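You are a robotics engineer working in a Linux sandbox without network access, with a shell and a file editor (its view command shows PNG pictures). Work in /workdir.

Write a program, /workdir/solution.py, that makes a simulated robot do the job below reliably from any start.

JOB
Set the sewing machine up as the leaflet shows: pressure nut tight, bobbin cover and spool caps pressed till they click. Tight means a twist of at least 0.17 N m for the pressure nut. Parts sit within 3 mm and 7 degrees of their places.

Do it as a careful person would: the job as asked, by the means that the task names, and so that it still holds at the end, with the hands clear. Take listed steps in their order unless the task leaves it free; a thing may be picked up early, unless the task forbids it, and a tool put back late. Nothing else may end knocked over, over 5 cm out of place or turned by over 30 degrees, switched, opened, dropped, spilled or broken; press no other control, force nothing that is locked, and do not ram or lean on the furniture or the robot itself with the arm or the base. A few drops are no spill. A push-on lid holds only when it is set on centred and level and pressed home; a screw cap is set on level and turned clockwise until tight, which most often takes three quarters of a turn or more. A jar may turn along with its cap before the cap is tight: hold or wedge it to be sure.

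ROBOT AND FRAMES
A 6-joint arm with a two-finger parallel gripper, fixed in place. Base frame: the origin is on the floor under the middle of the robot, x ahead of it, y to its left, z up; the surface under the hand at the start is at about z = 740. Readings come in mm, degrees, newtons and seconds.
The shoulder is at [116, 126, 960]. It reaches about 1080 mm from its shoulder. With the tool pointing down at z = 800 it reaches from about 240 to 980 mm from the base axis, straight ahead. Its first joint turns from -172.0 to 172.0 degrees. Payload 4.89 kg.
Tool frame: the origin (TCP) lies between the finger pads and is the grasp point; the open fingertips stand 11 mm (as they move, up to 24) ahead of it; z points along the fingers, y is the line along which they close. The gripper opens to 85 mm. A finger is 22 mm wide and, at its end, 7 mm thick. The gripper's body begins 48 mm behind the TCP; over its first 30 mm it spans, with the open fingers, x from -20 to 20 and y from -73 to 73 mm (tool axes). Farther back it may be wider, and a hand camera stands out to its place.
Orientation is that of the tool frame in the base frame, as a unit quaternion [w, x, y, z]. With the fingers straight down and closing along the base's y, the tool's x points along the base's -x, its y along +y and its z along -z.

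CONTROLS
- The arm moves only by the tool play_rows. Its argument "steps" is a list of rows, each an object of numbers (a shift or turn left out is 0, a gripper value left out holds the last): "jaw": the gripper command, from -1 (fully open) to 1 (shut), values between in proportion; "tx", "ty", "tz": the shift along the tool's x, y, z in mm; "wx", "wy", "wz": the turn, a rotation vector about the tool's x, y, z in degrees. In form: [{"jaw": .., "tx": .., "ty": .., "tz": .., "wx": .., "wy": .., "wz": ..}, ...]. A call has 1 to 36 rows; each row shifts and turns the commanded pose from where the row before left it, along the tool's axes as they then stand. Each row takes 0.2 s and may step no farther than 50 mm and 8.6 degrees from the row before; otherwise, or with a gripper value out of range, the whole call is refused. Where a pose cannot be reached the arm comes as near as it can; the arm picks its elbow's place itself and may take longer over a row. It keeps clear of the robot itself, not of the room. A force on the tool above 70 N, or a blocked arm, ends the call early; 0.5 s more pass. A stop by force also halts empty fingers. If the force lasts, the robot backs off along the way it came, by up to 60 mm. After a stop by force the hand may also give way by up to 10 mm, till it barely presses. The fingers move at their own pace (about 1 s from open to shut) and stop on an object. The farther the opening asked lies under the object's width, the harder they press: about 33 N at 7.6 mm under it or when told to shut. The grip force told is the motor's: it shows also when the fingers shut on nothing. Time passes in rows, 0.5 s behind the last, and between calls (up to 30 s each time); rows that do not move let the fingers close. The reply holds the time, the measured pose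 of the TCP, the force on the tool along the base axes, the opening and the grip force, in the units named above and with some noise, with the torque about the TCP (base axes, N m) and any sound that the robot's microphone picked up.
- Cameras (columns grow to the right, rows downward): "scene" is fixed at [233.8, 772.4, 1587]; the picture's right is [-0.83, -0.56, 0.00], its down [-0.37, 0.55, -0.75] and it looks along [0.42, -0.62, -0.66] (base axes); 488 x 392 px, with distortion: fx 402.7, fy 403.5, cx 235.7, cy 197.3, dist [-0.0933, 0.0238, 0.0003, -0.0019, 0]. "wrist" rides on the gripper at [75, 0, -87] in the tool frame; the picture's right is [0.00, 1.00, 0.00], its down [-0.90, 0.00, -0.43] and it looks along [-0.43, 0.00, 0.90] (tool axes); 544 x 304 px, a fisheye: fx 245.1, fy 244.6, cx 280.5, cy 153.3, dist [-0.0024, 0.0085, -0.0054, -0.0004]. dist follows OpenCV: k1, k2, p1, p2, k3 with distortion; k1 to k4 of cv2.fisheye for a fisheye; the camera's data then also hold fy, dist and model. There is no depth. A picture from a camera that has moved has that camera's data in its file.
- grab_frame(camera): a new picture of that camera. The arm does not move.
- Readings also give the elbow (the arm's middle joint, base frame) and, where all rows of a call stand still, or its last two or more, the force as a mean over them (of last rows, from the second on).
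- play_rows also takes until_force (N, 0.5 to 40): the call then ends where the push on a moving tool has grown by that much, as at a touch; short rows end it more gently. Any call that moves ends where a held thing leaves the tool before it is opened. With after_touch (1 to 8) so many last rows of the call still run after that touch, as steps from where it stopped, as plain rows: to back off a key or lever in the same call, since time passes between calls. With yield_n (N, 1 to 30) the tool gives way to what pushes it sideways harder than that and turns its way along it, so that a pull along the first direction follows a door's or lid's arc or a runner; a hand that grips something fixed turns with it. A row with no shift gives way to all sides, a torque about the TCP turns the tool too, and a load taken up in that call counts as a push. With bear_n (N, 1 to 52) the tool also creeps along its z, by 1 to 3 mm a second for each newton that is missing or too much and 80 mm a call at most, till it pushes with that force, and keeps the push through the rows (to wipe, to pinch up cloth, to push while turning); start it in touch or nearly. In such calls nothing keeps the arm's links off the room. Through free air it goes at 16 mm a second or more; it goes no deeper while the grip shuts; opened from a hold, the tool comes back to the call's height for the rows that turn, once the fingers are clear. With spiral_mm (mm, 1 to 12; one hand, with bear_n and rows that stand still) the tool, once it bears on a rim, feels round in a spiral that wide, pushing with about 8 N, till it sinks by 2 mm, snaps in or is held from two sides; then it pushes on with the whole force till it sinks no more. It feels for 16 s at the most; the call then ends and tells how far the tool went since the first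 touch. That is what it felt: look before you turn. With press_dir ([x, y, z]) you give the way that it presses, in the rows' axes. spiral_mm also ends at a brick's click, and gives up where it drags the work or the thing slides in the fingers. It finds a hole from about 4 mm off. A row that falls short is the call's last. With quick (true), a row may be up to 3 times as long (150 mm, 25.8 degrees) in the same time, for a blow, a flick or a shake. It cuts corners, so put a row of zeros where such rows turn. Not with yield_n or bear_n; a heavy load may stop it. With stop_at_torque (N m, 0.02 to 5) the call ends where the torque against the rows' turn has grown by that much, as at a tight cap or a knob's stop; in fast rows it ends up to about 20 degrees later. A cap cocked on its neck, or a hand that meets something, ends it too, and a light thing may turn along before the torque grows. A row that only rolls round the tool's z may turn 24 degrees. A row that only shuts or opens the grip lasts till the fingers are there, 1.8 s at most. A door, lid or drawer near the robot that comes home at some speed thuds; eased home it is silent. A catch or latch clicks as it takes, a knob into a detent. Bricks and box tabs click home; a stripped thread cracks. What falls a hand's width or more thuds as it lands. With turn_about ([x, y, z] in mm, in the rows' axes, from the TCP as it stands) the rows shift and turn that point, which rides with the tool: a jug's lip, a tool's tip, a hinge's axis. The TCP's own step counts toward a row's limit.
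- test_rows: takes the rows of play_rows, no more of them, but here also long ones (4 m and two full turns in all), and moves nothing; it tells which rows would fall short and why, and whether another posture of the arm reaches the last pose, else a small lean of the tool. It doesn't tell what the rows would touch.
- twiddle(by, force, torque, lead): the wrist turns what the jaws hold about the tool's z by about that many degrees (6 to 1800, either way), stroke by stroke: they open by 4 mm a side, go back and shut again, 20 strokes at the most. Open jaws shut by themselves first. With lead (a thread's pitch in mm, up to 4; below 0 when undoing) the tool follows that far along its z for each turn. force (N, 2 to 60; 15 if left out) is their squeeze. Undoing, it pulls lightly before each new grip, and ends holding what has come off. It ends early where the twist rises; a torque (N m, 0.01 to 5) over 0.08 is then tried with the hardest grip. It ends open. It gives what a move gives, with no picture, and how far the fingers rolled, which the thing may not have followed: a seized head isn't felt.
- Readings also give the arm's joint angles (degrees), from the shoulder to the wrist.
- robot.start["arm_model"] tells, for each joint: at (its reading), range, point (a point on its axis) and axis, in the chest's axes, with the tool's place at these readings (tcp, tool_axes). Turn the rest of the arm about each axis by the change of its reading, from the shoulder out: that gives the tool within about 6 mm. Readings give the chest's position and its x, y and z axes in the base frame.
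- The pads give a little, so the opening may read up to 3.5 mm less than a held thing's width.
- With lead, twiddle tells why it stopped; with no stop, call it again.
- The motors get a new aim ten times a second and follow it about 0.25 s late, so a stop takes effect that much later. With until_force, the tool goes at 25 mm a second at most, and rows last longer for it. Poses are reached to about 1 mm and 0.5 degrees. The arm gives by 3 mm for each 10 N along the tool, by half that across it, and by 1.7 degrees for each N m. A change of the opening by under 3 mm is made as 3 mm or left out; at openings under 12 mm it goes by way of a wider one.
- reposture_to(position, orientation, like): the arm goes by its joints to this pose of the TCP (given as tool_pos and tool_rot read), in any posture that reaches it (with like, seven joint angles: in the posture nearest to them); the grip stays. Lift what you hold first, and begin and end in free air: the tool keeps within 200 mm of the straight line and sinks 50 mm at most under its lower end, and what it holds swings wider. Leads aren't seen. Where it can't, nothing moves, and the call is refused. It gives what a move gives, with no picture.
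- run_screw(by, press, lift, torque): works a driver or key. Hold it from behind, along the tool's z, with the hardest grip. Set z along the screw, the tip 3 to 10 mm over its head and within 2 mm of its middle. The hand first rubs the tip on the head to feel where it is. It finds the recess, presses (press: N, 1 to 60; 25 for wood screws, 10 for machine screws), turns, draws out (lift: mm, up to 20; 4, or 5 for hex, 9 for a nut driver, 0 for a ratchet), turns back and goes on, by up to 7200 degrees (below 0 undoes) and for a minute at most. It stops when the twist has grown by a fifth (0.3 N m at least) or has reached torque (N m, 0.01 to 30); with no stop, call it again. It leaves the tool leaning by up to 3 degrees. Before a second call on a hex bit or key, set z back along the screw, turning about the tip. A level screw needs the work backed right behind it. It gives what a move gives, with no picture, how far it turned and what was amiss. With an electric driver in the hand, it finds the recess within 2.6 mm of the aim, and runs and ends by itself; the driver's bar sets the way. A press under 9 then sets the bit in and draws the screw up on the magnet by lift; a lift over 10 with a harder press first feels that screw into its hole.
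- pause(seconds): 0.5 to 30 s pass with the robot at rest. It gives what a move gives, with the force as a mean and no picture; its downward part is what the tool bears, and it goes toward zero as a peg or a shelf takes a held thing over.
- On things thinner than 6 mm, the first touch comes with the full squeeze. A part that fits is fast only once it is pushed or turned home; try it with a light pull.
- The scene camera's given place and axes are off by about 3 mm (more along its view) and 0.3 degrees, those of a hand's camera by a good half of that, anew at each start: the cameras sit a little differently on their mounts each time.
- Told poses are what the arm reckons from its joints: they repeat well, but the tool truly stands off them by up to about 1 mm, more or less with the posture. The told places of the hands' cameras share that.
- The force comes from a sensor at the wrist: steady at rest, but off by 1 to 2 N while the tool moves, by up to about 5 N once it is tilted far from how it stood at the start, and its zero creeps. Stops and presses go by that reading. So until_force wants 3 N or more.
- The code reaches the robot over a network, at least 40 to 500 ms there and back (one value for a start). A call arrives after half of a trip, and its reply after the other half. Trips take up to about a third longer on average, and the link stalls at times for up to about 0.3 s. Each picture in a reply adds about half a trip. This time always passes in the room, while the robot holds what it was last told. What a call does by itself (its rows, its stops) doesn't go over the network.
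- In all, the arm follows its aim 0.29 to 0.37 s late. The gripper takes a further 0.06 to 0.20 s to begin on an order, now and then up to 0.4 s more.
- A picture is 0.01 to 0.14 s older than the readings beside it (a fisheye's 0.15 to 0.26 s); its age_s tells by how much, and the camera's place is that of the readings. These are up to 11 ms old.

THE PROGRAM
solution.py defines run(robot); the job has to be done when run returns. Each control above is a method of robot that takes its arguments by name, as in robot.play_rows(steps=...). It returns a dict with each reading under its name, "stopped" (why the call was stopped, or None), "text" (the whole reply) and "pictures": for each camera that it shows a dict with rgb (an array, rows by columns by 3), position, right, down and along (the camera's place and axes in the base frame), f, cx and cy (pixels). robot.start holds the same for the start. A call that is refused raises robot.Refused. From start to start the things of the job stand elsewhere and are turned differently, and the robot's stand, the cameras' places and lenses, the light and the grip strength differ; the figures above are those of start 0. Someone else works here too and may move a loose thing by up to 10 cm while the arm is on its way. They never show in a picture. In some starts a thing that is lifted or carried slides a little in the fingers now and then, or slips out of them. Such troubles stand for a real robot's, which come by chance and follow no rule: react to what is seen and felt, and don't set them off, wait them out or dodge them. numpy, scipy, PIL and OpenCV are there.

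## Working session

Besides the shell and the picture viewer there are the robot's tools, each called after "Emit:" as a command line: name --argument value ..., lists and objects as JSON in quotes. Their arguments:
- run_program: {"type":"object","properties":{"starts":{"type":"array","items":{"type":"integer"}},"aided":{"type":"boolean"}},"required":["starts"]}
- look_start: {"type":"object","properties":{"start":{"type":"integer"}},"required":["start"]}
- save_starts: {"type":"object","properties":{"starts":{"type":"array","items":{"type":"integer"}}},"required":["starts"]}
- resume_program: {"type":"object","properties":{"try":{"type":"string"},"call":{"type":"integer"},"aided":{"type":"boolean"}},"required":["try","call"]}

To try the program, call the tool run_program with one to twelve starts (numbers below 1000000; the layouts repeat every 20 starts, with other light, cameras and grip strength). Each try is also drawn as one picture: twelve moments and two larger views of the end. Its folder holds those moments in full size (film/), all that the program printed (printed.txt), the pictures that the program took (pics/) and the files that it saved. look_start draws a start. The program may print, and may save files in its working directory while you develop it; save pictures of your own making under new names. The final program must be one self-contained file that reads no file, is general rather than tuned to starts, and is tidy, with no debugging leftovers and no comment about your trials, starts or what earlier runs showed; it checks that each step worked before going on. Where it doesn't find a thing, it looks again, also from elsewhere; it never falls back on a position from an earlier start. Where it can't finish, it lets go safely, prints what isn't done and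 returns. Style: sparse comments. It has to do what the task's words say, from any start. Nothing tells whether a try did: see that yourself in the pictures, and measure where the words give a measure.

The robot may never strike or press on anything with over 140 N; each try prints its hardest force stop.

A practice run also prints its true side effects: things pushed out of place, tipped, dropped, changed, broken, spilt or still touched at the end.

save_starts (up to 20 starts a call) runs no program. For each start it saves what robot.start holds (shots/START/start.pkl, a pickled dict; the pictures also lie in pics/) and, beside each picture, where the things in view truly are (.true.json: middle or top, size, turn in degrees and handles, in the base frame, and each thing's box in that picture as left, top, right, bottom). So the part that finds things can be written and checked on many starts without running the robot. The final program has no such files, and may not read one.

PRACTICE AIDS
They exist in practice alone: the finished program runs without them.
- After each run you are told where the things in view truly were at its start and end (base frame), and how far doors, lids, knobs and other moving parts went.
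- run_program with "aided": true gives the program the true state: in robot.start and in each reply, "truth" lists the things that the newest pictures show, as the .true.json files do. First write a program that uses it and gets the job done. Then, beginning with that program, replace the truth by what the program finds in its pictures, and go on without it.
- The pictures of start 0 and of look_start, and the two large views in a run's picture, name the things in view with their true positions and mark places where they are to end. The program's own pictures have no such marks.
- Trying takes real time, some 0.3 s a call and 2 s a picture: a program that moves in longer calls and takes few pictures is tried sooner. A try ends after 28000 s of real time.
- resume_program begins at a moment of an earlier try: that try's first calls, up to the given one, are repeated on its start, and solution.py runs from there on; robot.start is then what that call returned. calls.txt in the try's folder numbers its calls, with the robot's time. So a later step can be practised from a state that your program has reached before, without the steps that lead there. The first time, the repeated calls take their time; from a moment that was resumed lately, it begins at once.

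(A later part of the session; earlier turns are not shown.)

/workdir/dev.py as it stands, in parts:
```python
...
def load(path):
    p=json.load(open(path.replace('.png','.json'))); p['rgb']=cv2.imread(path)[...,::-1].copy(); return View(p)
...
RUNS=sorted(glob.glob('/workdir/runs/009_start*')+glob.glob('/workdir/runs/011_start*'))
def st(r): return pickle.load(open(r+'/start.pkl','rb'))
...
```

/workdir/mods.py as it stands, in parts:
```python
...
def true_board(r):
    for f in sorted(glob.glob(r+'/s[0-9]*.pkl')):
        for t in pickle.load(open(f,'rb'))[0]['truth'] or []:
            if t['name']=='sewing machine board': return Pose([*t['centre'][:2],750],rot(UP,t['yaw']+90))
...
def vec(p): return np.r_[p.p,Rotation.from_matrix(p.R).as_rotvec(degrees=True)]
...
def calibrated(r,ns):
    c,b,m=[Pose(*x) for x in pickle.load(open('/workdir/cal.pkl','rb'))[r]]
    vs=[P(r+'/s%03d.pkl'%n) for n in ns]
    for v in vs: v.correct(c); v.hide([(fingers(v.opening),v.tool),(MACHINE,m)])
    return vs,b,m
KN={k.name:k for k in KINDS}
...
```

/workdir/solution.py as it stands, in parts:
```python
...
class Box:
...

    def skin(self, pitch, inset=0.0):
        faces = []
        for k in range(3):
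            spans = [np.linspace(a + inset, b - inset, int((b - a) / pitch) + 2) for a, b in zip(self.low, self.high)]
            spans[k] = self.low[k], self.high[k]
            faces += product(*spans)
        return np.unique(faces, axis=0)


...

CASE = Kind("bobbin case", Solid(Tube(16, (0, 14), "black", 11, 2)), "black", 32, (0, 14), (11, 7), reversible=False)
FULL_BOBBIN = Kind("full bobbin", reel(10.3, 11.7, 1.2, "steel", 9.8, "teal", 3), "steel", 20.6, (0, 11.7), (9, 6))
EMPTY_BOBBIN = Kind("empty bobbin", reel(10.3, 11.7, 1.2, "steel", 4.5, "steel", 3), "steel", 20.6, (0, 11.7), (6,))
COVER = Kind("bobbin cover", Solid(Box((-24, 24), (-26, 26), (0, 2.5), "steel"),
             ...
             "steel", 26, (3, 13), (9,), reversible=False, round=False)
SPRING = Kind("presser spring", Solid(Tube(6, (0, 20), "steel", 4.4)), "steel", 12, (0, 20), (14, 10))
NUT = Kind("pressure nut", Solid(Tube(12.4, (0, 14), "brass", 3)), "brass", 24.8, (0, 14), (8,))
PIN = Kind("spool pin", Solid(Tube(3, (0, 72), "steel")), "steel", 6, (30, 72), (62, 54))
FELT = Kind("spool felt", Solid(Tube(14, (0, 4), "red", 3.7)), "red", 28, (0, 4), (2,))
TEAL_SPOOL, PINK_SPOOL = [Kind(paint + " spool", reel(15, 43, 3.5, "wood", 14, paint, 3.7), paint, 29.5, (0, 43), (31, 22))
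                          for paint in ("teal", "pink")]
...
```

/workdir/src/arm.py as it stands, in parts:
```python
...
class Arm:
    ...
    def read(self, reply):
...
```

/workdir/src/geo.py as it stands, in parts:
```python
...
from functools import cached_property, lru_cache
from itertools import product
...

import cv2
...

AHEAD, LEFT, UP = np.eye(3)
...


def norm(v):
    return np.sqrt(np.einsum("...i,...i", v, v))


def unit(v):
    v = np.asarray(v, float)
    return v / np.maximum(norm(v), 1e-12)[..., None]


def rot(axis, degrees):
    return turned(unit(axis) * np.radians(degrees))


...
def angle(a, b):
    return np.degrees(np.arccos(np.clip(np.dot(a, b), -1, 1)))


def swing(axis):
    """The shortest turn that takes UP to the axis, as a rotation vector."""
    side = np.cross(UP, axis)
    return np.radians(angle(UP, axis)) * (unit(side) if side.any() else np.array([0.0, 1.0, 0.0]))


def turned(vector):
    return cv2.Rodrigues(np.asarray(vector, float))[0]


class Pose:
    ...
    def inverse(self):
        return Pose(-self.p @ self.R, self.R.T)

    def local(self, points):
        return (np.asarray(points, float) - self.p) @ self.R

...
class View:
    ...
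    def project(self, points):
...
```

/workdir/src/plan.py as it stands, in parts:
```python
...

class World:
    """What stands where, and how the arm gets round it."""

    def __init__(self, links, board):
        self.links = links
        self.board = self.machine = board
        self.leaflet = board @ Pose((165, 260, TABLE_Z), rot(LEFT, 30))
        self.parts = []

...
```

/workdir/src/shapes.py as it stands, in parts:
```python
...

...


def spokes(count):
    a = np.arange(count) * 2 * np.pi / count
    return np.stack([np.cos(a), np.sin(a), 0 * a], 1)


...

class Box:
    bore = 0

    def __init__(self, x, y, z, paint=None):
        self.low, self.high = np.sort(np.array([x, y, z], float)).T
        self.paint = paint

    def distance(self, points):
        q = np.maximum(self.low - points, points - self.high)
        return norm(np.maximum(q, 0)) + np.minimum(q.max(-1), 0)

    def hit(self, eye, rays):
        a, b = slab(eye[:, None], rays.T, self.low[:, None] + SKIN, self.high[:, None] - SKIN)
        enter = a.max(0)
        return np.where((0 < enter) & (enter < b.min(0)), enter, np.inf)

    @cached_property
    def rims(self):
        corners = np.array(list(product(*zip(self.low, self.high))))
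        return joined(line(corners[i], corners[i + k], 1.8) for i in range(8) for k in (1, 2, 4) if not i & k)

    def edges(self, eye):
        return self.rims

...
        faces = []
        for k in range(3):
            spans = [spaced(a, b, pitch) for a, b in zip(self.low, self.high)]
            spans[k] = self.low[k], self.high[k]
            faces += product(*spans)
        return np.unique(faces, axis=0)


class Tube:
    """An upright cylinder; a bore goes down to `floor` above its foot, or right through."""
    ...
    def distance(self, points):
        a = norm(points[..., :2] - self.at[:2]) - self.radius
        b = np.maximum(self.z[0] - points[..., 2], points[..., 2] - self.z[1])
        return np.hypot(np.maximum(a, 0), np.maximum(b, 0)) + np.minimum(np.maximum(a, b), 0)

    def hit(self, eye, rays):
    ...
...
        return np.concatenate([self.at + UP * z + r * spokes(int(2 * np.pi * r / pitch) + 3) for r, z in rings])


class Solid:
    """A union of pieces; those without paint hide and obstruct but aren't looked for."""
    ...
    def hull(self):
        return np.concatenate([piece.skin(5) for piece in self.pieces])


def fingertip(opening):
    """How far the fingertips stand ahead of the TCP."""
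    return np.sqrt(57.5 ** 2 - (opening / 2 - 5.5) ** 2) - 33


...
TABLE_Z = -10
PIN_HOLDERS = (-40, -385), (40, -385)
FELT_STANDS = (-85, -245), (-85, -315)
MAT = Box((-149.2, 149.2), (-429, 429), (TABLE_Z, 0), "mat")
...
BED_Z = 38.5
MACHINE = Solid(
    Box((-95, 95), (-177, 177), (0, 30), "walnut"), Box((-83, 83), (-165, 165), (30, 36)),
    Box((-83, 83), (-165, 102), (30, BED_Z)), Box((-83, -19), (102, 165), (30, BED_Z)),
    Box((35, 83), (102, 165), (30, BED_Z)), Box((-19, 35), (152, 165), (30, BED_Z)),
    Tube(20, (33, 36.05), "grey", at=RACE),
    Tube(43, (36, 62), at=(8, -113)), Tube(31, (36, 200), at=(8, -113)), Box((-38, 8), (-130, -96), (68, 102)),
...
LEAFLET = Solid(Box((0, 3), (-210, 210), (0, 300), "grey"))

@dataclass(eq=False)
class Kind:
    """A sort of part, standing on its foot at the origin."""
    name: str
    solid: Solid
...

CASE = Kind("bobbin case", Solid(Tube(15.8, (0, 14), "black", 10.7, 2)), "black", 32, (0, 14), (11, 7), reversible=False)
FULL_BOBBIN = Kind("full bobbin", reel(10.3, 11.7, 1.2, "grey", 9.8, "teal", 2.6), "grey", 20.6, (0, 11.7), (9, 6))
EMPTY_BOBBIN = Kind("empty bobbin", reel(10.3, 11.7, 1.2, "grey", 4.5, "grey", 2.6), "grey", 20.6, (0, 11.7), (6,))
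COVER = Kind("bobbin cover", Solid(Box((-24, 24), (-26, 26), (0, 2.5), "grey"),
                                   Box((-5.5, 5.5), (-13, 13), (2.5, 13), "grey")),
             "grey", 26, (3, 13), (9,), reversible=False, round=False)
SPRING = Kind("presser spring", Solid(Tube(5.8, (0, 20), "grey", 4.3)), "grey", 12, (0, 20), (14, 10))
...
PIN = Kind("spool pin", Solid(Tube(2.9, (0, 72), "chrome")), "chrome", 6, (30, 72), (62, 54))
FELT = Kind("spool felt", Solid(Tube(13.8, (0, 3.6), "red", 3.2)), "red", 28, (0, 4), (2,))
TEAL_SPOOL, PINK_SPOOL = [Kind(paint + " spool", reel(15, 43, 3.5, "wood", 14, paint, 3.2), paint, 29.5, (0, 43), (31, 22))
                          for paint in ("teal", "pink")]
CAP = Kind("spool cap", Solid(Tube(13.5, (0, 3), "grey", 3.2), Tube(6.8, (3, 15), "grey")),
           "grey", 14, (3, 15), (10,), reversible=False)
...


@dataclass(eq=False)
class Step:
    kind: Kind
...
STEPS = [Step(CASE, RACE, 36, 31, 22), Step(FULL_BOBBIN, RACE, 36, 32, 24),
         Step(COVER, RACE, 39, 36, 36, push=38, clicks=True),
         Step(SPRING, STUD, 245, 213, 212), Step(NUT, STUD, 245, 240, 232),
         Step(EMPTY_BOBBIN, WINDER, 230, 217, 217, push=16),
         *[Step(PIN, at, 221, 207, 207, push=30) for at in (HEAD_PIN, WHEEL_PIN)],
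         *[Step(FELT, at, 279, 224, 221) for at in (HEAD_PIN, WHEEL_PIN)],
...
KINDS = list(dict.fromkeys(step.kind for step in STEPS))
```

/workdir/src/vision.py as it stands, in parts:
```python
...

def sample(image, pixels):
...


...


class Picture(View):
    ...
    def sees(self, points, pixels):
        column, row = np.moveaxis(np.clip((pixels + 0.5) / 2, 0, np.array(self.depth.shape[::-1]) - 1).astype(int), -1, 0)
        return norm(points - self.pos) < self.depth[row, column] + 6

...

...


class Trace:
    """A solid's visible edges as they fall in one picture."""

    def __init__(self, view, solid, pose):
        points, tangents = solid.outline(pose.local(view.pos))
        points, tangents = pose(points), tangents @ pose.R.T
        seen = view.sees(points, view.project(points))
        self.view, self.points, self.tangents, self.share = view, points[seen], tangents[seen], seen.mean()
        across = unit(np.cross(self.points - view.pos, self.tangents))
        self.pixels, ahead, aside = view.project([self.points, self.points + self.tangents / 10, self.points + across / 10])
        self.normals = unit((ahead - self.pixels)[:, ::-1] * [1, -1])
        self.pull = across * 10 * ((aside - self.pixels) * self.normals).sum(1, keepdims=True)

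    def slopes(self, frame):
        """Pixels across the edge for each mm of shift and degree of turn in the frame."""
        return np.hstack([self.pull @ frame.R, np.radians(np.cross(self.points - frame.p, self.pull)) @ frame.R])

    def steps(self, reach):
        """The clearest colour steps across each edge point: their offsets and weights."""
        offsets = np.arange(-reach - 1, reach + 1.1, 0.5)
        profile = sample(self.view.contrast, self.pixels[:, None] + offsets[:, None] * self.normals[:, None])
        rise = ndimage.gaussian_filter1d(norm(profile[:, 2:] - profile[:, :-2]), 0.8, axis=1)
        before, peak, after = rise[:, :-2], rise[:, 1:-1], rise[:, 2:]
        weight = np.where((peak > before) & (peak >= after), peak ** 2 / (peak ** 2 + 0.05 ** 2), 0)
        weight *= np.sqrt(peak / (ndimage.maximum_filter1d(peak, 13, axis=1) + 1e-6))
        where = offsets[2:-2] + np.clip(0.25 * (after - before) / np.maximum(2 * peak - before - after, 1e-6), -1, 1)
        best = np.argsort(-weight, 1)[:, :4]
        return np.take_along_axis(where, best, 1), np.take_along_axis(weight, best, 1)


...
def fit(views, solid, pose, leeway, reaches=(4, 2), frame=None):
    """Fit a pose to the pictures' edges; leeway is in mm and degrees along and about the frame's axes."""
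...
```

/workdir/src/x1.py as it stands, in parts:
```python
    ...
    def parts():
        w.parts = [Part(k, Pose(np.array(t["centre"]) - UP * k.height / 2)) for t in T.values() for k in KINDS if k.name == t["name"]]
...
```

View /workdir/v/a.png

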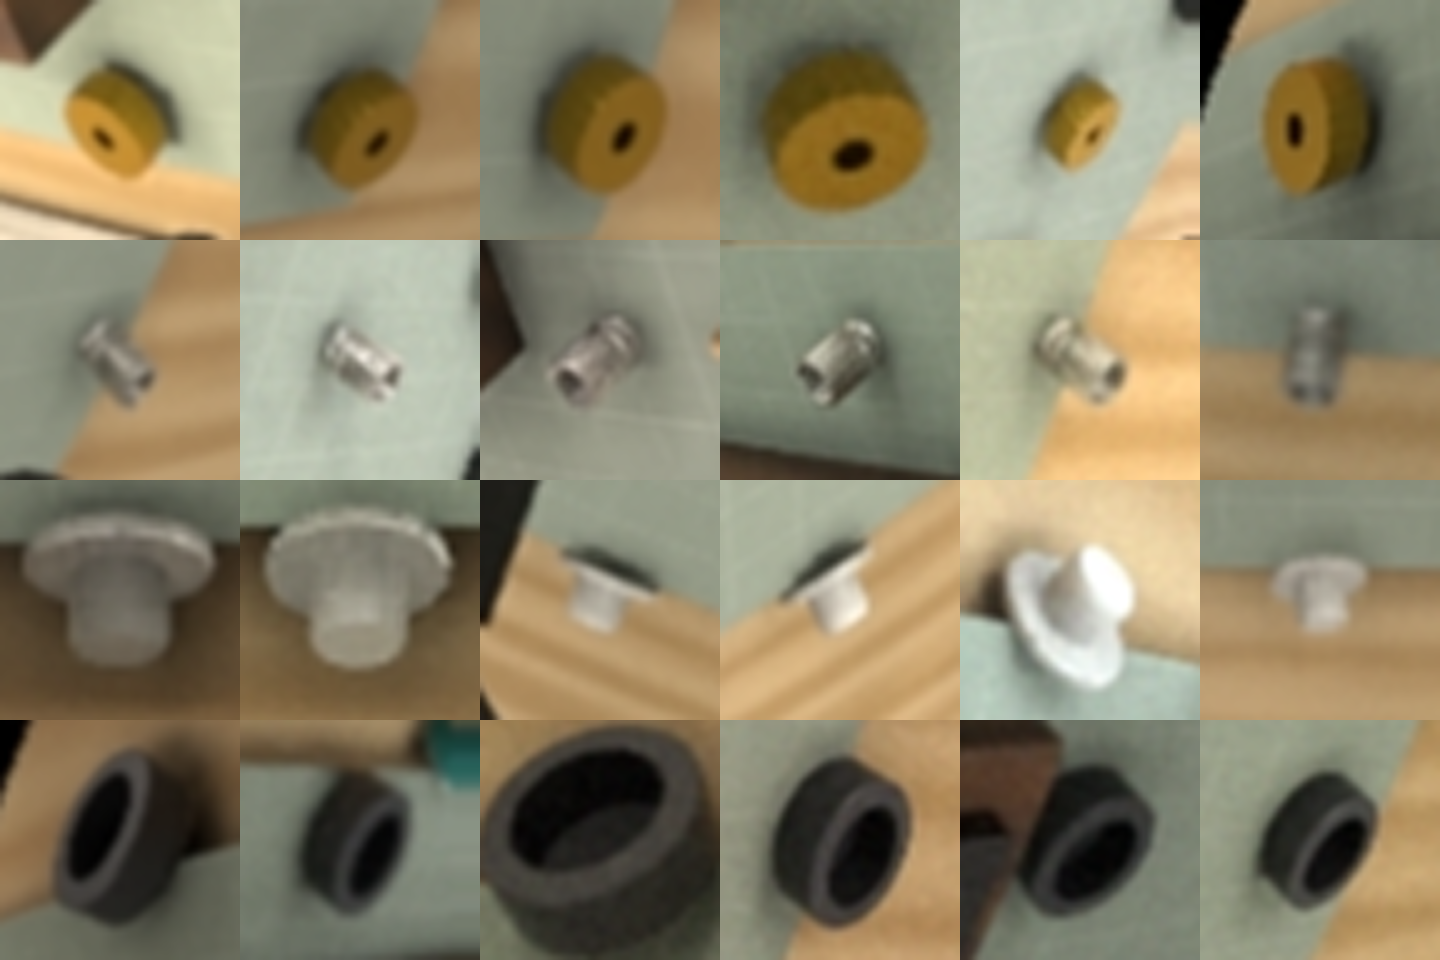

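```bash
cd /workdir; export OMP_NUM_THREADS=1 OPENBLAS_NUM_THREADS=1
python3 - <<'EOF'
s=open('src/shapes.py').read()
a=s.index("\n    @cached_property\n    def coat"); b=s.index("\n\ndef fingertip")
s=s[:a]+s[b:]
s=s.replace('''    def skin(self, pitch, inset=0.0):
        faces''','''    def skin(self, pitch):
        faces''').replace("np.linspace(a + inset, b - inset, int((b - a) / pitch) + 2) for a, b in zip","spaced(a, b, pitch) for a, b in zip")
a=s.index("    def skin(self, pitch, inset=0.0):"); b=s.index("        return np.concatenate([self.at + UP * z + r * spokes")
s=s[:a]+'''    def skin(self, pitch):
        rings = [*product([self.radius], spaced(*self.z, pitch)), *product(spaced(self.bore, self.radius, pitch)[:-1], self.z)]
'''+s[b:]
s=s.replace("def spokes(","def spaced(a, b, pitch):\n    return np.linspace(a, b, int((b - a) / pitch) + 2)\n\n\ndef spokes(")
s=s.replace("class Box:\n","class Box:\n    bore = 0\n\n")
s=s.replace('Solid(Tube(12.4, (0, 14), "brass", 3)), "brass", 24.8, (0, 14), (8,))','Solid(Tube(7, (0, 4), bore=3), Tube(12.2, (4, 14), "brass", 3)),\n           "brass", 24.8, (4, 14), (9,), reversible=False)')
s=s.replace('Tube(16, (0, 14), "black", 11, 2)','Tube(15.8, (0, 14), "black", 10.7, 2)')
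s=s.replace('9.8, "teal", 3)','9.8, "teal", 2.6)').replace('4.5, "steel", 3)','4.5, "steel", 2.6)').replace('Tube(6, (0, 20), "steel", 4.4)','Tube(5.8, (0, 20), "steel", 4.3)')
s=s.replace('Tube(14, (0, 4), "red", 3.7)','Tube(13.8, (0, 3.6), "red", 3.2)').replace('14, paint, 3.7)','14, paint, 3.2)')
s=s.replace('Solid(Tube(3, (0, 72), "steel")), "steel"','Solid(Tube(2.9, (0, 72), "chrome")), "chrome"')
s=s.replace('"steel"','"grey"').replace('"white"','"grey"')
open('src/shapes.py','w').write(s)

s=open('src/vision.py').read()
s=s.replace('''def sample(image, pixels):
    grid = np.float32(pixels).reshape(-1, pixels.shape[-2], 2) if pixels.size else np.zeros((1, 1, 2), np.float32)
    values = cv2.remap(image, grid, None, cv2.INTER_LINEAR, borderMode=cv2.BORDER_REPLICATE)
    return np.resize(values, pixels.shape[:-1] + image.shape[2:])
''','''def sample(image, pixels):
    shape = pixels.shape[:-1] + image.shape[2:]
    if not pixels.size:
        return np.zeros(shape)
    grid = np.asarray(pixels, np.float32).reshape(-1, pixels.shape[-2], 2)
    return cv2.remap(image, grid, None, cv2.INTER_LINEAR, borderMode=cv2.BORDER_REPLICATE).reshape(shape)


def ramp(value, no, yes):
    return np.clip(2 * (value - no) / (yes - no) - 1, -1, 1)
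''')
s=s.replace('''

class Trace:''','''
    def paint(self, mat):
        """Rate each pixel from -1 to 1 for each paint, with the mat's colour as the white balance."""
        light, red, yellow = np.moveaxis(self.tone - np.float32(mat), 2, 0)
        cool = red - 1.15 * yellow  # nil on both the mat and the table
        shade = cv2.GaussianBlur(light, (0, 0), 4) - light
        tests = {"grey": [ramp(cool, 0, 0.08), ramp(red, 0.2, 0.13), ramp(light, -0.95, -0.55)],
                 "black": [ramp(cool - 0.1 * light, 0.07, 0.14), ramp(abs(red), 0.22, 0.12), ramp(light, -0.1, -0.45)],
                 "brass": [ramp(yellow - 0.9 * red, 0.06, 0.3), ramp(yellow, 0.1, 0.3)],
                 "teal": [ramp(red, 0, -0.2)],
                 "pink": [ramp(red, 0.25, 0.5), ramp(yellow, -0.05, -0.2)],
                 "red": [ramp(red, 0.3, 0.6), ramp(abs(yellow), 0.22, 0.12)],
                 "wood": [ramp(red, 0.05, 0.3), ramp(yellow, 0.04, 0.25), ramp(yellow, 0.55, 0.4)],
                 "chrome": [ramp(abs(shade) + np.minimum(np.hypot(red, yellow), np.hypot(red - 0.21, yellow - 0.18)), 0, 0.14)],
                 "hole": [ramp(shade, -0.02, 0.15)]}
        self.paints = {name: np.float32(np.min(values, 0)) for name, values in tests.items()}


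class Trace:''',1)
open('src/vision.py','w').write(s)

s=open('src/plan.py').read()
a=s.index("@dataclass"); b=s.index("class World")
open('src/plan.py','w').write(s[:a]+s[b:])
EOF
cat > src/find.py <<'EOF'


def likeness(views, solid, pose, shifts=np.zeros((1, 3))):
    """How well the pictures show the solid, by edges and by paint, for each shift of the pose; 1 at best."""
    middle = pose(solid.hull.mean(0))
    size = norm(pose(solid.hull) - middle).max() * 1.2 + 1.5
    grid = np.dstack(np.meshgrid(*[np.linspace(-size, size, 22)] * 2)).reshape(-1, 2)
    total, weights = np.zeros(len(shifts)), 1e-12
    for view in views:
        trace = Trace(view, solid, pose)
        if trace.share < 0.3:
            continue
        moves = np.float32(view.project(middle + shifts) - view.project(middle))[:, None]
        thin = slice(None, None, 1 + len(trace.pixels) // 130)
        x, y = trace.normals[thin].T
        grain = sample(view.grain, np.float32(trace.pixels[thin]) + moves)
        edges = (grain[..., 0] @ (x * x - y * y) + grain[..., 1] @ (2 * x * y)) / len(x)

        points = middle + grid @ turned(swing(unit(view.pos - middle)))[:, :2].T
        pixels = np.float32(view.project(points))
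        eye, rays = pose.local(view.pos), (points - view.pos) @ pose.R
        hits = np.array([piece.hit(eye, rays) for piece in solid.pieces])
        on = hits.min(0) < np.inf
        spots = eye + rays * np.where(on, hits.min(0), 1)[:, None]
        seen = view.sees(pose(spots), pixels)
        patches = {}
        for k, piece in enumerate(solid.pieces):
            mine = seen & on & (hits.argmin(0) == k)
            hole = mine & (norm(spots[:, :2]) < piece.bore + 0.2) & (piece.bore > 0 and piece.paint not in ("black", "red"))
            for paint, mask in (piece.paint, mine & ~hole), ("hole", hole):
                if paint and mask.any():
                    patches[paint] = patches.get(paint, False) | mask
        around = seen & ~on & cv2.dilate(np.uint8(on).reshape(22, 22), np.ones((5, 5))).astype(bool).ravel()
        colours, shares = 0, 1e-9
        for paint, mask in patches.items():
            rating = sample(view.paints[paint], pixels[mask] + moves).mean(1)
            if paint not in ("hole", "wood") and around.any():
                rating -= np.maximum(sample(view.paints[paint], pixels[around] + moves), 0).mean(1)
            colours, shares = colours + np.sqrt(mask.sum()) * rating, shares + np.sqrt(mask.sum())
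        weight = trace.share ** 2 / norm(middle - view.pos) ** 2
        total, weights = total + weight * (0.65 * edges + 0.35 * colours / shares), weights + weight
    return total / weights


def level_grid(half_x, half_y, pitch):
    return np.dstack(np.meshgrid(spaced(-half_x, half_x, pitch), spaced(-half_y, half_y, pitch), 0, indexing="ij"))


def best_shift(views, solid, pose, reach):
    shifts = level_grid(reach, reach, reach / 5.9).reshape(-1, 3)
    scores = likeness(views, solid, pose, shifts)
    return scores.max(), pose + shifts[scores.argmax()]


def find_board(views, level):
    """The green mat on the wooden table, with its front toward the robot; None if it doesn't show."""
    points = level_grid(900, 1300, 6) + [500, 0, level]
    mat = table = 0
    for view in views:
        pixels = view.project(points)
        light, red, yellow = np.moveaxis(sample(view.tone, pixels), 2, 0)
        known = view.sees(points, pixels) & (light > 4.4)
        mat = mat + known * np.minimum(ramp(red + yellow, 0.4, 0.25), ramp(1.15 * yellow - red, 0.05, 0.15))
        table = table + known * ramp(red + yellow, 0.2, 0.4)
    patch, found = level_grid(500, 500, 6), []
    for yaw in range(0, 180, 3):
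        R = rot(UP, yaw)
        off = (abs(patch @ R)[..., :2] - MAT.high[:2]).max(2)
        bands = (mat, (off < 0) & (off > -50)), (table, (off > 0) & (off < 40))
        votes = sum(cv2.filter2D(np.float32(np.clip(image, -1, 1)), -1, band / band.sum(), borderType=cv2.BORDER_CONSTANT)
                    for image, band in bands)
        found.append((votes.max() / 2, yaw, Pose(points.reshape(-1, 3)[votes.argmax()], R)))
    votes, _, board = max(found)
    LOG("board votes", float(votes))  # DEV
    if board.R[:, 0] @ board.p < 0:
        board = board @ Pose(R=rot(UP, 180))
    return fit(views, Solid(MAT), board, [10, 10, 2, 0.01, 0.01, 3], (8, 4)) if votes > 0.25 else None


def mat_colour(views, board):
    points = board(level_grid(135, 410, 12).reshape(-1, 3))
    seen = [sample(view.tone, view.project(points))[view.sees(points, view.project(points))] for view in views]
    return np.median(np.concatenate(seen), 0)


FLAT, LYING, LEANING = [4, 4, 0.05, 0.01, 0.01, 15], [4, 4, 0.3, 1, 1, 15], [4, 4, 2, 8, 8, 15]
CONVINCING, PLAUSIBLE = 0.5, 0.3


@dataclass(eq=False)
class Part:
    kind: Kind
    pose: Pose
    score: float = 0.0
    seated: bool = False

    @property
    def middle(self):
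        return self.kind.middle(self.pose)

    def overlaps(self, other):
        return min(a.kind.solid.distance(a.pose.local(b.middle)) for a, b in ((self, other), (other, self))) < 4


class Scene:
    """What stands where."""

    def __init__(self, board):
        self.board = self.machine = board
        self.leaflet = board @ Pose((160, 275, TABLE_Z), rot(LEFT, 30))  # as near as it can stand, till it is seen
        self.parts = []

    def find_leaflet(self, views):
        guesses = [self.board @ Pose((215, 275, TABLE_Z), rot(UP, yaw) @ rot(LEFT, 30)) for yaw in range(-24, 25, 4)]
        _, pose = max((best_shift(views, LEAFLET, guess, 60) for guess in guesses), key=first)
        pose = fit(views, LEAFLET, pose, [15, 15, 0.1, 0.01, 0.01, 4], (10, 6, 3))
        LOG("leaflet", self.board.local(pose.p), likeness(views, LEAFLET, pose))  # DEV
        if likeness(views, LEAFLET, pose)[0] > PLAUSIBLE:
            self.leaflet = pose

    def support(self, points):
        """The points dropped onto the table, the mat or the machine's bed."""
        def over(box, pose):
            return (abs(pose.local(points)[..., :2]) < box.high[:2]).all(-1)

        base, bed = MACHINE.pieces[:2]
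        z = np.select([over(bed, self.machine), over(base, self.machine), over(MAT, self.board)],
                      [BED_Z, base.high[2], 0], TABLE_Z)
        return points * [1, 1, 0] + (z + self.board.p[2])[..., None] * UP

    def rests(self, kind, spot):
        """The usual and the odd ways for a part to lie at a spot, each as a pose, a leeway and a doubt."""
        def laid(R, point):
            return Pose(point - R[:, 2] * [1, 1, 0] * kind.height / 2 - UP * (kind.solid.hull @ R[2]).min(), R)

        x, y, _ = self.board.local(spot)
        beyond, outward = max((abs(x) - MAT.high[0], AHEAD * np.sign(x)), (abs(y) - MAT.high[1], LEFT * np.sign(y)), key=first)
        outward = self.board.R @ outward
        floors = np.unique(self.support(spot + np.outer([-7, 0, 7], outward))[:, 2])
        floors = [np.array([*spot[:2], z]) for z in floors]
        turns = [rot(UP, yaw) for yaw in ([0] if kind.round else range(0, 180, 15))]
        usual = [(laid(R, floor), FLAT, 0) for R, floor in product(turns, floors) if kind is not PIN]
        for stand, (at, z) in product([kind], STANDS.get(kind, [])):
            if np.hypot(x - at[0], y - at[1]) < 12:
                return [(self.board @ Pose((*at, z)), FLAT, 0)], []
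        if -8 < beyond < kind.radius + 6:
            usual += [(laid(rot(np.cross(UP, outward), tilt) @ R, self.board((x, y, TABLE_Z))), LEANING, 0.03)
                      for tilt, R in product((28, 43) if kind.round else (20,), turns)]
        if kind is COVER:
            usual += [(laid(R, floors[-1] + 6 * UP), LEANING, 0.04) for R in turns]
        odd = [(laid(rot(side, 25), floors[-1]), LEANING, 0.1) for side in spokes(6) if kind.round and kind.height < 20]
        if not kind.reversible:
            odd += [(laid(R @ rot(LEFT, 180), floor), FLAT if kind.round else LEANING, 0.06) for R, floor in product(turns, floors)]
        if kind not in (COVER, FELT):
            sides = spokes(36 if kind is PIN else 16)
            fallen = [(laid(rot(side, 119 if kind is CAP else 90), floor), LEANING if kind is CAP else LYING, 0.04)
                      for side, floor in product(sides[:len(sides) // (1 + kind.reversible)], floors)]
            (usual if kind.height > 30 else odd).extend(fallen)
        return usual, odd

    def examine(self, kind, spot, views, thorough):
        """The best account of what lies at the spot as a part of that kind."""
        views = [view for view in views if view.sees(spot, view.project(spot))]
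        views = sorted(views, key=lambda view: norm(view.pos - spot))[:3]
        best = Part(kind, Pose(spot), -1)
        for rests in self.rests(kind, spot)[:1 + thorough]:
            tried = [(*best_shift(views, kind.solid, pose, 8 + kind.height / 6), leeway, doubt) for pose, leeway, doubt in rests]
            for freedom in FLAT, LYING, LEANING:
                for score, pose, leeway, doubt in sorted((t for t in tried if t[2] is freedom), key=first)[-2:]:
                    if score > 0.1:
                        pose = fit(views, kind.solid, pose, leeway, (5, 3, 2) if kind.round else (7, 5, 3, 2),
                                   Pose(kind.middle(pose)))
                        best = max(best, Part(kind, pose, likeness(views, kind.solid, pose)[0] - doubt), key=by_score)
        return best

    def search(self, kind, views, centre, spans, count, thorough=False):
        """Parts of a kind within the spans round the centre, the likeliest first; known parts are passed over."""
        points = self.support(centre + level_grid(*spans, 2.5) @ self.board.R.T) + UP * min(0.7 * kind.height, kind.width * 0.7)
        votes, weights = 0, 1e-12
        for view in views:
            pixels = view.project(points)
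            weight = view.sees(points, pixels) / norm(points - view.pos) ** 3
            votes, weights = votes + weight * np.maximum(sample(view.paints[kind.key], pixels), 0), weights + weight
        near, wide = [cv2.GaussianBlur(votes / weights, (0, 0), kind.radius * k) for k in (0.2, 0.5)]
        blobs = near - wide
        peaks = (blobs == ndimage.maximum_filter(blobs, 7)) & (blobs > 0.03)
        spots = [spot for spot in points[peaks][np.argsort(-blobs[peaks])]
                 if all(part.kind.solid.distance(part.pose.local(spot)) > 3 for part in self.parts)]
        found = [self.examine(kind, spot, views, thorough) for spot in spots[:count]]
        return sorted((part for part in found if not any(map(part.overlaps, self.parts))), key=by_score, reverse=True)
EOF
python3 - <<'EOF'
s=open('/workdir/src/geo.py').read()
s=s.replace("from itertools import product\n","from itertools import product\nfrom operator import attrgetter, itemgetter\n").replace("AHEAD, LEFT, UP = np.eye(3)\n",'AHEAD, LEFT, UP = np.eye(3)\nfirst, by_score = itemgetter(0), attrgetter("score")\n')
open('/workdir/src/geo.py','w').write(s)
s=open('/workdir/src/shapes.py').read()
s=s.replace("\n\n@dataclass(eq=False)\nclass Step","STANDS = {PIN: [(at, 0) for at in PIN_HOLDERS], FELT: [(at, 9) for at in FELT_STANDS]}\n\n\n@dataclass(eq=False)\nclass Step")
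open('/workdir/src/shapes.py','w').write(s)
s=open('/workdir/src/find.py').read()
s=s.replace("for stand, (at, z) in product([kind], STANDS.get(kind, [])):","for at, z in STANDS.get(kind, []):")
open('/workdir/src/find.py','w').write(s)
s=open('/workdir/src/arm.py').read()
open('/workdir/src/arm.py','w').write(s.replace("first","begin"))
EOF
sed -i "s/for m in ('geo','shapes','vision'):/def LOG(*a): print(*[np.round(x,2) if isinstance(x,(float,np.ndarray)) else x for x in a],end=' ')\nfor m in ('geo','shapes','vision','find'):/" mods.py
cat > t.py <<'EOF'
from mods import *
import time
for n in range(20):
    s=pickle.load(open(f'shots/{n}/start.pkl','rb'))
    T=[t for c in('scene','wrist') for t in json.load(open(f'shots/{n}/pics/000_{c}.true.json'))['things'] if t['name']=='spool felt']
    R=rot(UP,T[0]['yaw']+90); B=Pose(np.mean(np.unique([t['centre'] for t in T],axis=0),0)-R@[-85,-280,11],R)
    t0=time.time(); b=find_board([Picture(p) for p in s['pictures'].values()],750)
    print(n,vec(B.inverse@b)[[0,1,2,5]].round(1) if b else None,end=' | ' if n%2==0 else '\n')
for i,r in enumerate(RUNS):
    b=find_board([Picture(p) for p in st(r)['pictures'].values()],750); print(r[-2:],vec(true_board(r).inverse@b)[[0,1,2,5]].round(1) if b else None,end=' | ' if i%2==0 else '\n')
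EOF
python3 t.py
```

```text
board votes 0.62 0 [-2.7  1.1  1.3  0.1] | board votes 0.86 1 [-2.  -1.6  0.9 -0. ]
board votes 0.8 2 [-0.6 -2.5  3.2 -0.1] | board votes 0.7 3 [ 0.6  5.3 -1.6  0.1]
board votes 0.75 4 [ 1.4  4.3 -2.3  0.1] | board votes 0.76 5 [13.  -2.1  6.2  0.2]
board votes 0.86 6 [ 0.9 -3.4  3.   0.1] | board votes 0.62 7 [-1.2 -2.   0.6 -0. ]
board votes 0.82 8 [-7.7  0.2  4.2 -0. ] | board votes 0.75 9 [ 3.  -2.8 -4.3  0. ]
board votes 0.76 10 [ 1.9  3.8 -0.6 -0.2] | board votes 0.74 11 [ 0.4 -0.9 -2.3  0.2]
board votes 0.74 12 [-2.6  3.3  3.2  0.3] | board votes 0.78 13 [ 2.4 -0.   0.3 -0.1]
board votes 0.8 14 [-5.5  8.4  4.2  0.1] | board votes 0.71 15 [-2.8  4.5  8.1 -0. ]
board votes 0.8 16 [-1.2  0.2  3.8  0. ] | board votes 0.79 17 [ 0.6 -1.4  0.6 -0.1]
board votes 0.78 18 [-1.1 -0.8 -3.2  0. ] | board votes 0.81 19 [ 1.1 -1.  -1.9  0.1]
board votes 0.84 22 [-2.4  3.6 -5.   0.3] | board votes 0.81 25 [ 2.9 -1.8  0.3 -0.3]
board votes 0.81 26 [-0.7 -0.3 -3.  -0.2] | board votes 0.63 23 [-1.9 -1.2  0.2 -0.2]
board votes 0.76 27 [ 0.1 -2.   2.   0.2] | board votes 0.87 28 [-5.6 -2.4  1.1  0.1]
board votes 0.8 29 [-0.7  2.2  0.1  0.1] | board votes 0.85 32 [-5.  -6.7  2.3  0.2]
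board votes 0.75 33 [ 0.3 -3.6  0.7 -0.5] | board votes 0.64 34 [-1.8 -2.1 -5.6  0.2]
board votes 0.84 35 [ 1.9 10.1  5.6  0.1] | board votes 0.73 36 [-0.6 10.3  1.1 -0. ]
board votes 0.68 37 [6.4 0.3 0.3 0.3] | board votes 0.68 38 [-2.2 -7.5  2.6  0.1]
board votes 0.77 40 [ 3.2 -0.9  0.1 -0.1] | 
```

```bash
cd /workdir; export OMP_NUM_THREADS=1 OPENBLAS_NUM_THREADS=1
sed -i 's/\[10, 10, 2, 0.01, 0.01, 3\], (8, 4)) if votes > 0.25/[10, 10, 0.3, 0.01, 0.01, 3], (8, 4)) if votes > 0.4/' src/find.py
cat >> src/find.py <<'EOF'

    def take_stock(self, wanted, views, thorough=False):
        """Look all over the board for the wanted kinds, and note those that are found."""
        wanted = list(wanted)
        for batch in [k for k in KINDS if k.key != "grey"], [k for k in KINDS if k.key == "grey"]:
            found = [part for kind in batch if kind in wanted for part in
                     self.search(kind, views, self.board.p, (250, 520), 10 if kind.key in ("grey", "chrome") else 4, thorough)]
            for part in sorted(found, key=by_score, reverse=True):
                if part.kind in wanted and part.score > PLAUSIBLE and not any(map(part.overlaps, self.parts)):
                    wanted.remove(part.kind)
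                    self.parts.append(part)
            self.rivals = getattr(self, "rivals", []) + found  # DEV
EOF
cat >> mods.py <<'EOF'
def scene_of(r):
    vs,b,m=calibrated(r,range(1,12)); sc=Scene(b); sc.machine=m; sc.mat=mat_colour(vs,b)
    for v in vs: v.paint(sc.mat)
    return sc,vs
def ab(n): return ''.join(w[:2] for w in n.split())
EOF
cat > t_stock.py <<'EOF'
from mods import *
import time,multiprocessing,io,contextlib
def go(r):
  f=io.StringIO()
  with contextlib.redirect_stdout(f):
    sc,vs=scene_of(r); t0=time.time(); print(r[-2:],end=' ')
    sc.find_leaflet(vs[:3])
    T={(t['name'],*np.round(np.array(t['centre'])/4)):t for v in vs for t in v.r['truth']}.values()
    for t in T:
        if 'leaflet' in t['name']: print((sc.leaflet([0,0,150])-t['centre']).round()@rot(UP,t['yaw']+90),end=' ')
    sc.take_stock([s.kind for s in STEPS],vs)
    print('%.0fs'%(time.time()-t0)); 
    for t in sorted((t for t in T if t['name'] in KN),key=lambda t:KINDS.index(KN[t['name']])):
        ps=[p for p in sc.parts if p.kind.name==t['name'] and norm(p.middle-t['centre'])<10]
        if not ps: print('MISS',ab(t['name']),[(ab(p.kind.name),round(p.score,2)) for p in sc.rivals if norm(p.middle-t['centre'])<15],end=' '); continue
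        p=ps[0]; e=norm(p.middle-t['centre']); a=angle(p.pose.axis,UP)-t['tilt']
        riv=max([q.score for q in sc.rivals if q.kind is not p.kind and q.overlaps(p)]+[0])
        print(ab(t['name'])+'%.0f'%(100*p.score)+('/%.0f'%(100*riv) if riv>.3 else '')+('(!e%.1f a%.0f t%d)'%(e,a,t['tilt']) if e>2.5 or abs(a)>5 else ''),end=' ')
    fp=[p for p in sc.rivals if all(norm(p.middle-t['centre'])>25 for t in T if t['name'] in KN)]
    if fp: p=max(fp,key=by_score); print('FP',ab(p.kind.name),round(p.score,2),sc.board.local(p.middle).round())
  return f.getvalue()
with multiprocessing.Pool(2) as pool:
    for s in pool.imap(go,[r for r in RUNS if len(sys.argv)<2 or r[-2:] in sys.argv]): print(s.strip().replace('np.float64',''))
EOF
python3 t_stock.py
```

```text
22 leaflet [205.28 304.36  -9.96] [0.72] [-18.23  -0.81  -3.  ] 6s
boca65(!e1.1 a8 t45) fubo69/62(!e1.1 a6 t0) boco71 MISS prsp [] prnu76 embo78/62 MISS sppi [] MISS sppi [] spfe84 spfe82 tesp56 pisp66 spca76 spca81/33 FP sppi 0.38 [-153. -386.   -7.]
25 leaflet [222.47 310.45  -9.97] [0.78] [-18.36  -1.73  -3.  ] 7s
boca71(!e0.9 a8 t31) fubo65/61 boco73 MISS prsp [('fubo', -1), ('prsp', (0.26)), ('embo', (-0.01))] prnu75 embo78/63 MISS sppi [] MISS sppi [] spfe84 spfe80 tesp58 pisp60 spca79/31 spca75/37 FP sppi 0.47 [-153.  384.   -7.]
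26 leaflet [247.06 314.76 -10.01] [0.45] [-16.04   8.17  -4.  ] 6s
boca73 fubo56/39 boco73 MISS prsp [] prnu78 embo54/33 MISS sppi [] MISS sppi [] spfe85 spfe81 tesp60 pisp65 spca72 spca76/35 FP boco 0.37 [-257.  474.   -2.]
23 leaflet [258.48 281.38  -9.98] [0.8] [-17.51  -2.55  -3.  ] 6s
boca66(!e1.7 a10 t30) fubo56/48 boco74 MISS prsp [] prnu75 embo73/59 MISS sppi [] MISS sppi [] spfe82 spfe79 tesp50 pisp63 spca78/31 spca71/32 FP sppi 0.44 [-153.  329.   -7.]
27 leaflet [240.86 303.5  -10.  ] [0.49] [-15.12   7.7   -3.  ] 6s
boca73 fubo61/56 boco77 MISS prsp [] prnu83 embo72/58 MISS sppi [] MISS sppi [] spfe86 spfe83 tesp63 pisp71 spca72 spca70/33 FP sppi 0.46 [-154.  342.   -7.]
28 leaflet [226.36 236.77  -9.97] [0.78] [-18.27  -1.8   -3.  ] 6s
boca74 fubo59/55 boco75 MISS prsp [('prsp', (0.22))] prnu85 embo72/54 MISS sppi [] MISS sppi [] spfe84 spfe80 tesp56 pisp68 spca78/30 spca72/31 FP sppi 0.47 [-153.  365.   -7.]
29 leaflet [237.56 277.71  -9.97] [0.74] [-18.01  -0.85  -3.  ] 5s
boca74 fubo63/57 boco71 MISS prsp [] prnu84 embo78/64 MISS sppi [] MISS sppi [] spfe86 spfe82 tesp58 pisp68 spca74/35 spca79/32 FP sppi 0.42 [-153.  357.   -7.]
32 leaflet [234.04 279.45 -10.01] [0.54] [-0.38 -8.59 -3.  ] 6s
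boca79 fubo58/47 boco82/37 MISS prsp [] prnu85 embo80/62 MISS sppi [] MISS sppi [] spfe85 spfe82 tesp65 pisp58 spca52(!e1.8 a-6 t41) spca69 FP sppi 0.46 [-153.  366.   -7.]
33 leaflet [157.36 313.31 -10.  ] [0.] [-51.21 -40.52  -2.  ] 6s
boca74 fubo74/73(!e1.0 a10 t0) boco74 MISS prsp [('prsp', (0.12))] prnu81 embo82/70 MISS sppi [] MISS sppi [] spfe86 spfe84 tesp51(!e3.3 a-1 t90) pisp73 spca76/36 spca82/33 FP sppi 0.49 [-154.  302.   -7.]
34 leaflet [225.65 225.23  -9.97] [0.81] [-18.23  -2.36  -4.  ] 5s
boca74 fubo67/64 boco75 prsp35 prnu80 embo74/60 MISS sppi [] MISS sppi [] spfe86 spfe83 tesp63 pisp63 spca80/32 spca76/32 FP sppi 0.45 [-153.  381.   -7.]
35 leaflet [201.45 230.43  -9.97] [0.81] [-18.24  -2.73  -4.  ] 6s
boca80 fubo66/62 boco81 prsp37 prnu79 embo79/67 MISS sppi [] MISS sppi [] spfe87 spfe84 tesp52(!e2.6 a1 t90) pisp70 spca58 spca77 FP sppi 0.45 [-153.  380.   -7.]
36 leaflet [227.38 297.22 -10.  ] [0.43] [-43.81   3.01  -3.  ] 6s
boca74 MISS fubo [] boco62 prsp32 prnu73 embo70/52 MISS sppi [] MISS sppi [] spfe82 spfe78 tesp51 pisp65 spca79/32 spca71 FP sppi 0.45 [-153.  324.   -7.]
37 leaflet [276.58 233.86 -10.  ] [0.42] [ 70.99 -23.55  -3.  ] 6s
boca69 fubo63/65 boco74 MISS prsp [] prnu75 embo78/61 MISS sppi [] MISS sppi [] spfe85 spfe82 tesp61 pisp62 spca77 spca80/33 FP boco 0.36 [-260. -531.   -3.]
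38 leaflet [222.63 293.25  -9.97] [0.77] [-17.66  -1.02  -3.  ] 6s
boca66(!e0.6 a7 t40) fubo59/51 boco72 MISS prsp [] prnu79 embo74/63 MISS sppi [] MISS sppi [] spfe85 spfe82 tesp60 pisp64 spca66 spca70/34 FP sppi 0.39 [-153. -380.   -7.]
40 leaflet [277.57 249.77 -10.  ] [0.36] [ 70. -14.  -3.] 5s
boca71 fubo64/56 boco71 MISS prsp [] prnu61 embo69/60 MISS sppi [] MISS sppi [] spfe84 spfe81 tesp45 pisp63 spca70 spca71 FP boco 0.46 [-260.  472.   -2.]
```

```bash
cd /workdir; export OMP_NUM_THREADS=1 OPENBLAS_NUM_THREADS=1
python3 - <<'EOF'
s=open('src/find.py').read()
a=s.index("        guesses = [self.board @ Pose((215"); b=s.index('        LOG("leaflet"')
s=s[:a]+'''        guesses = [self.board @ Pose((x, 275, TABLE_Z), rot(UP, yaw) @ rot(LEFT, 30))
                   for x, yaw in product((195, 225, 255), range(-16, 17, 8))]
        pose = max((fit(views, LEAFLET, guess, [15, 25, 0.1, 0.01, 0.01, 4], (24, 12, 6, 3)) for guess in guesses),
                   key=lambda pose: likeness(views, LEAFLET, pose)[0])
'''+s[b:]
s=s.replace("LEAFLET, pose)[0] > PLAUSIBLE","LEAFLET, pose)[0] > 0.6")
s=s.replace("colours, shares = colours + np.sqrt(mask.sum()) * rating, shares + np.sqrt(mask.sum())","share = mask.sum() / (mask.sum() + 20)\n            colours, shares = colours + share * rating, shares + share")
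a=s.index("            votes, weights = votes + weight * np.maximum(sample(view.paints[kind.key]"); b=s.index("        found = [self.examine(")
s=s[:a]+'''            rating = np.max([sample(view.paints[paint], pixels) for paint in kind.paints], 0)
            votes, weights = votes + weight * np.maximum(rating, 0), weights + weight
        blobs = ndimage.white_tophat(ndimage.grey_closing(votes / weights, 3), int(kind.radius) + 7)
        blobs = np.subtract(*[cv2.GaussianBlur(blobs, (0, 0), max(kind.radius, 6) * k) for k in (0.2, 0.5)])
        peaks = (blobs == ndimage.maximum_filter(blobs, 7)) & (blobs > 0.02)
        if "chrome" in kind.paints:
            peaks &= abs(MAT.distance(self.board.local(points) * [1, 1, 0]) - 4) > 3.9
        spots = [self.board((*at, z + 10)) for at, z in STANDS.get(kind, [])]
        spots = [spot for spot in [*spots, *points[peaks][np.argsort(-blobs[peaks])]]
                 if (abs((spot - centre) @ self.board.R)[:2] < spans).all()
                 and all(part.kind.solid.distance(part.pose.local(spot)) > 4 for part in self.parts)]
'''+s[b:]
s=s.replace('''                        best = max(best, Part(kind''','''                        doubt += 0.1 * (kind.round and leeway is LEANING and angle(pose.axis, UP) < 15)
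                        best = max(best, Part(kind''')
a=s.index("        for batch in [k for k"); b=s.index("            for part in sorted(found, key=by_score, reverse=True):\n                if part.kind in wanted")
s=s[:a]+'''        for count, batch in ((4, (CASE, NUT, FELT, TEAL_SPOOL, PINK_SPOOL)), (10, (COVER, FULL_BOBBIN, EMPTY_BOBBIN, CAP)),
                             (2 + 8 * thorough, [PIN]), (12, [SPRING])):
            found = [part for kind in batch if kind in wanted
                     for part in self.search(kind, views, self.board.p, (250, 520), count, thorough)]
'''+s[b:]
open('src/find.py','w').write(s)
s=open('src/shapes.py').read()
a=s.index("@dataclass(eq=False)\nclass Kind"); b=s.index("STANDS =")
s=s[:a]+'''@dataclass(eq=False)
class Kind:
    """A sort of part, standing on its foot at the origin."""
    name: str
    solid: Solid
    width: float  # across the band that the fingers take
    band: tuple
    anchors: tuple  # heights on its axis to bring between the pads
    reversible: bool = True
    round: bool = True

    def __post_init__(self):
        self.height = self.solid.hull[:, 2].max()
        self.radius = norm(self.solid.hull[:, :2]).max()
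        self.paints = {piece.paint for piece in self.solid.painted} - {"wood", "bare"}

    def middle(self, pose):
        return pose(UP * self.height / 2)

    def flipped(self, pose):
        return pose @ Pose(UP * self.height, rot(LEFT, 180))


def reel(radius, height, flange, core, bore, paints):
    spans = (0, flange), (flange, height - flange), (height - flange, height)
    return Solid(*[Tube(r, z, paint, bore) for r, z, paint in zip((radius, core, radius), spans, paints)])


CASE = Kind("bobbin case", Solid(Tube(15.8, (0, 14), "black", 10.7, 2)), 32, (0, 14), (11, 7), reversible=False)
FULL_BOBBIN = Kind("full bobbin", reel(10.3, 11.7, 1.2, 9.8, 2.6, ("grey", "teal", "grey")), 20.6, (0, 11.7), (9, 6))
EMPTY_BOBBIN = Kind("empty bobbin", reel(10.3, 11.7, 1.2, 4.5, 2.6, ("bare", "bare", "grey")), 20.6, (0, 11.7), (6,))
COVER = Kind("bobbin cover", Solid(Box((-24, 24), (-26, 26), (0, 2.8), "grey"), Box((-5.5, 5.5), (-13, 13), (2.8, 13), "grey")),
             26, (3, 13), (9,), reversible=False, round=False)
SPRING = Kind("presser spring", Solid(Tube(5.8, (0, 20), "chrome", 4.3)), 12, (0, 20), (14, 10))
NUT = Kind("pressure nut", Solid(Tube(7, (0, 4), bore=3), Tube(12.2, (4, 14), "brass", 3)),
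           24.8, (4, 14), (9,), reversible=False)
PIN = Kind("spool pin", Solid(Tube(2.9, (0, 72), "chrome")), 6, (30, 72), (62, 54))
FELT = Kind("spool felt", Solid(Tube(13.8, (0, 3.6), "red", 3.2)), 28, (0, 4), (2,))
TEAL_SPOOL, PINK_SPOOL = [Kind(f"{paint} spool", reel(15, 43, 3.5, 14, 3.2, ("wood", paint, "wood")), 29.5, (0, 43), (31, 22))
                          for paint in ("teal", "pink")]
CAP = Kind("spool cap", Solid(Tube(13.5, (0, 3), "grey", 3.2), Tube(6.7, (3, 15), "grey")),
           14, (3, 15), (10,), reversible=False)
'''+s[b:]
open('src/shapes.py','w').write(s)
s=open('src/vision.py').read()
a=s.index('                 "chrome":'); b=s.index('                 "hole"')
s=s[:a]+'''                 "chrome": [ramp(0.25 * abs(shade) + np.maximum(cool, 0) + np.clip(0.1 - abs(red - 0.1), 0, 0.04), 0.01, 0.11),
                            ramp(abs(red - 0.1), 0.2, 0.12), ramp(yellow, 0.3, 0.2)],
                 "bare": [ramp(red, -0.08, 0.03)],
'''+s[b:]
s=s.replace("ramp(red, 0.2, 0.13)","ramp(red, 0.23, 0.15)")
open('src/vision.py','w').write(s)
EOF
sed -i "/if 'leaflet' in t\['name'\]: print/d; /^    for t in T:$/d" t_stock.py; python3 t_stock.py | paste - - | sed 's/leaflet \[[^]]*\]//'
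```

```text
multiprocessing.pool.RemoteTraceback: 
"""
Traceback (most recent call last):
  File "/workdir/t_stock.py", line 9, in go
    sc.take_stock([s.kind for s in STEPS],vs)
    ~~~~~~~~~~~~~^^^^^^^^^^^^^^^^^^^^^^^^^^^^
  File "find.py", line 206, in take_stock
  File "find.py", line 186, in search
AttributeError: 'Kind' object has no attribute 'paints'
"""

The above exception was the direct cause of the following exception:

Traceback (most recent call last):
  File "/workdir/t_stock.py", line 21, in <module>
    for s in pool.imap(go,[r for r in RUNS if len(sys.argv)<2 or r[-2:] in sys.argv]): print(s.strip().replace('np.float64',''))
             ~~~~~~~~~^^^^^^^^^^^^^^^^^^^^^^^^^^^^^^^^^^^^^^^^^^^^^^^^^^^^^^^^^^^^^^^
AttributeError: 'Kind' object has no attribute 'paints'
```

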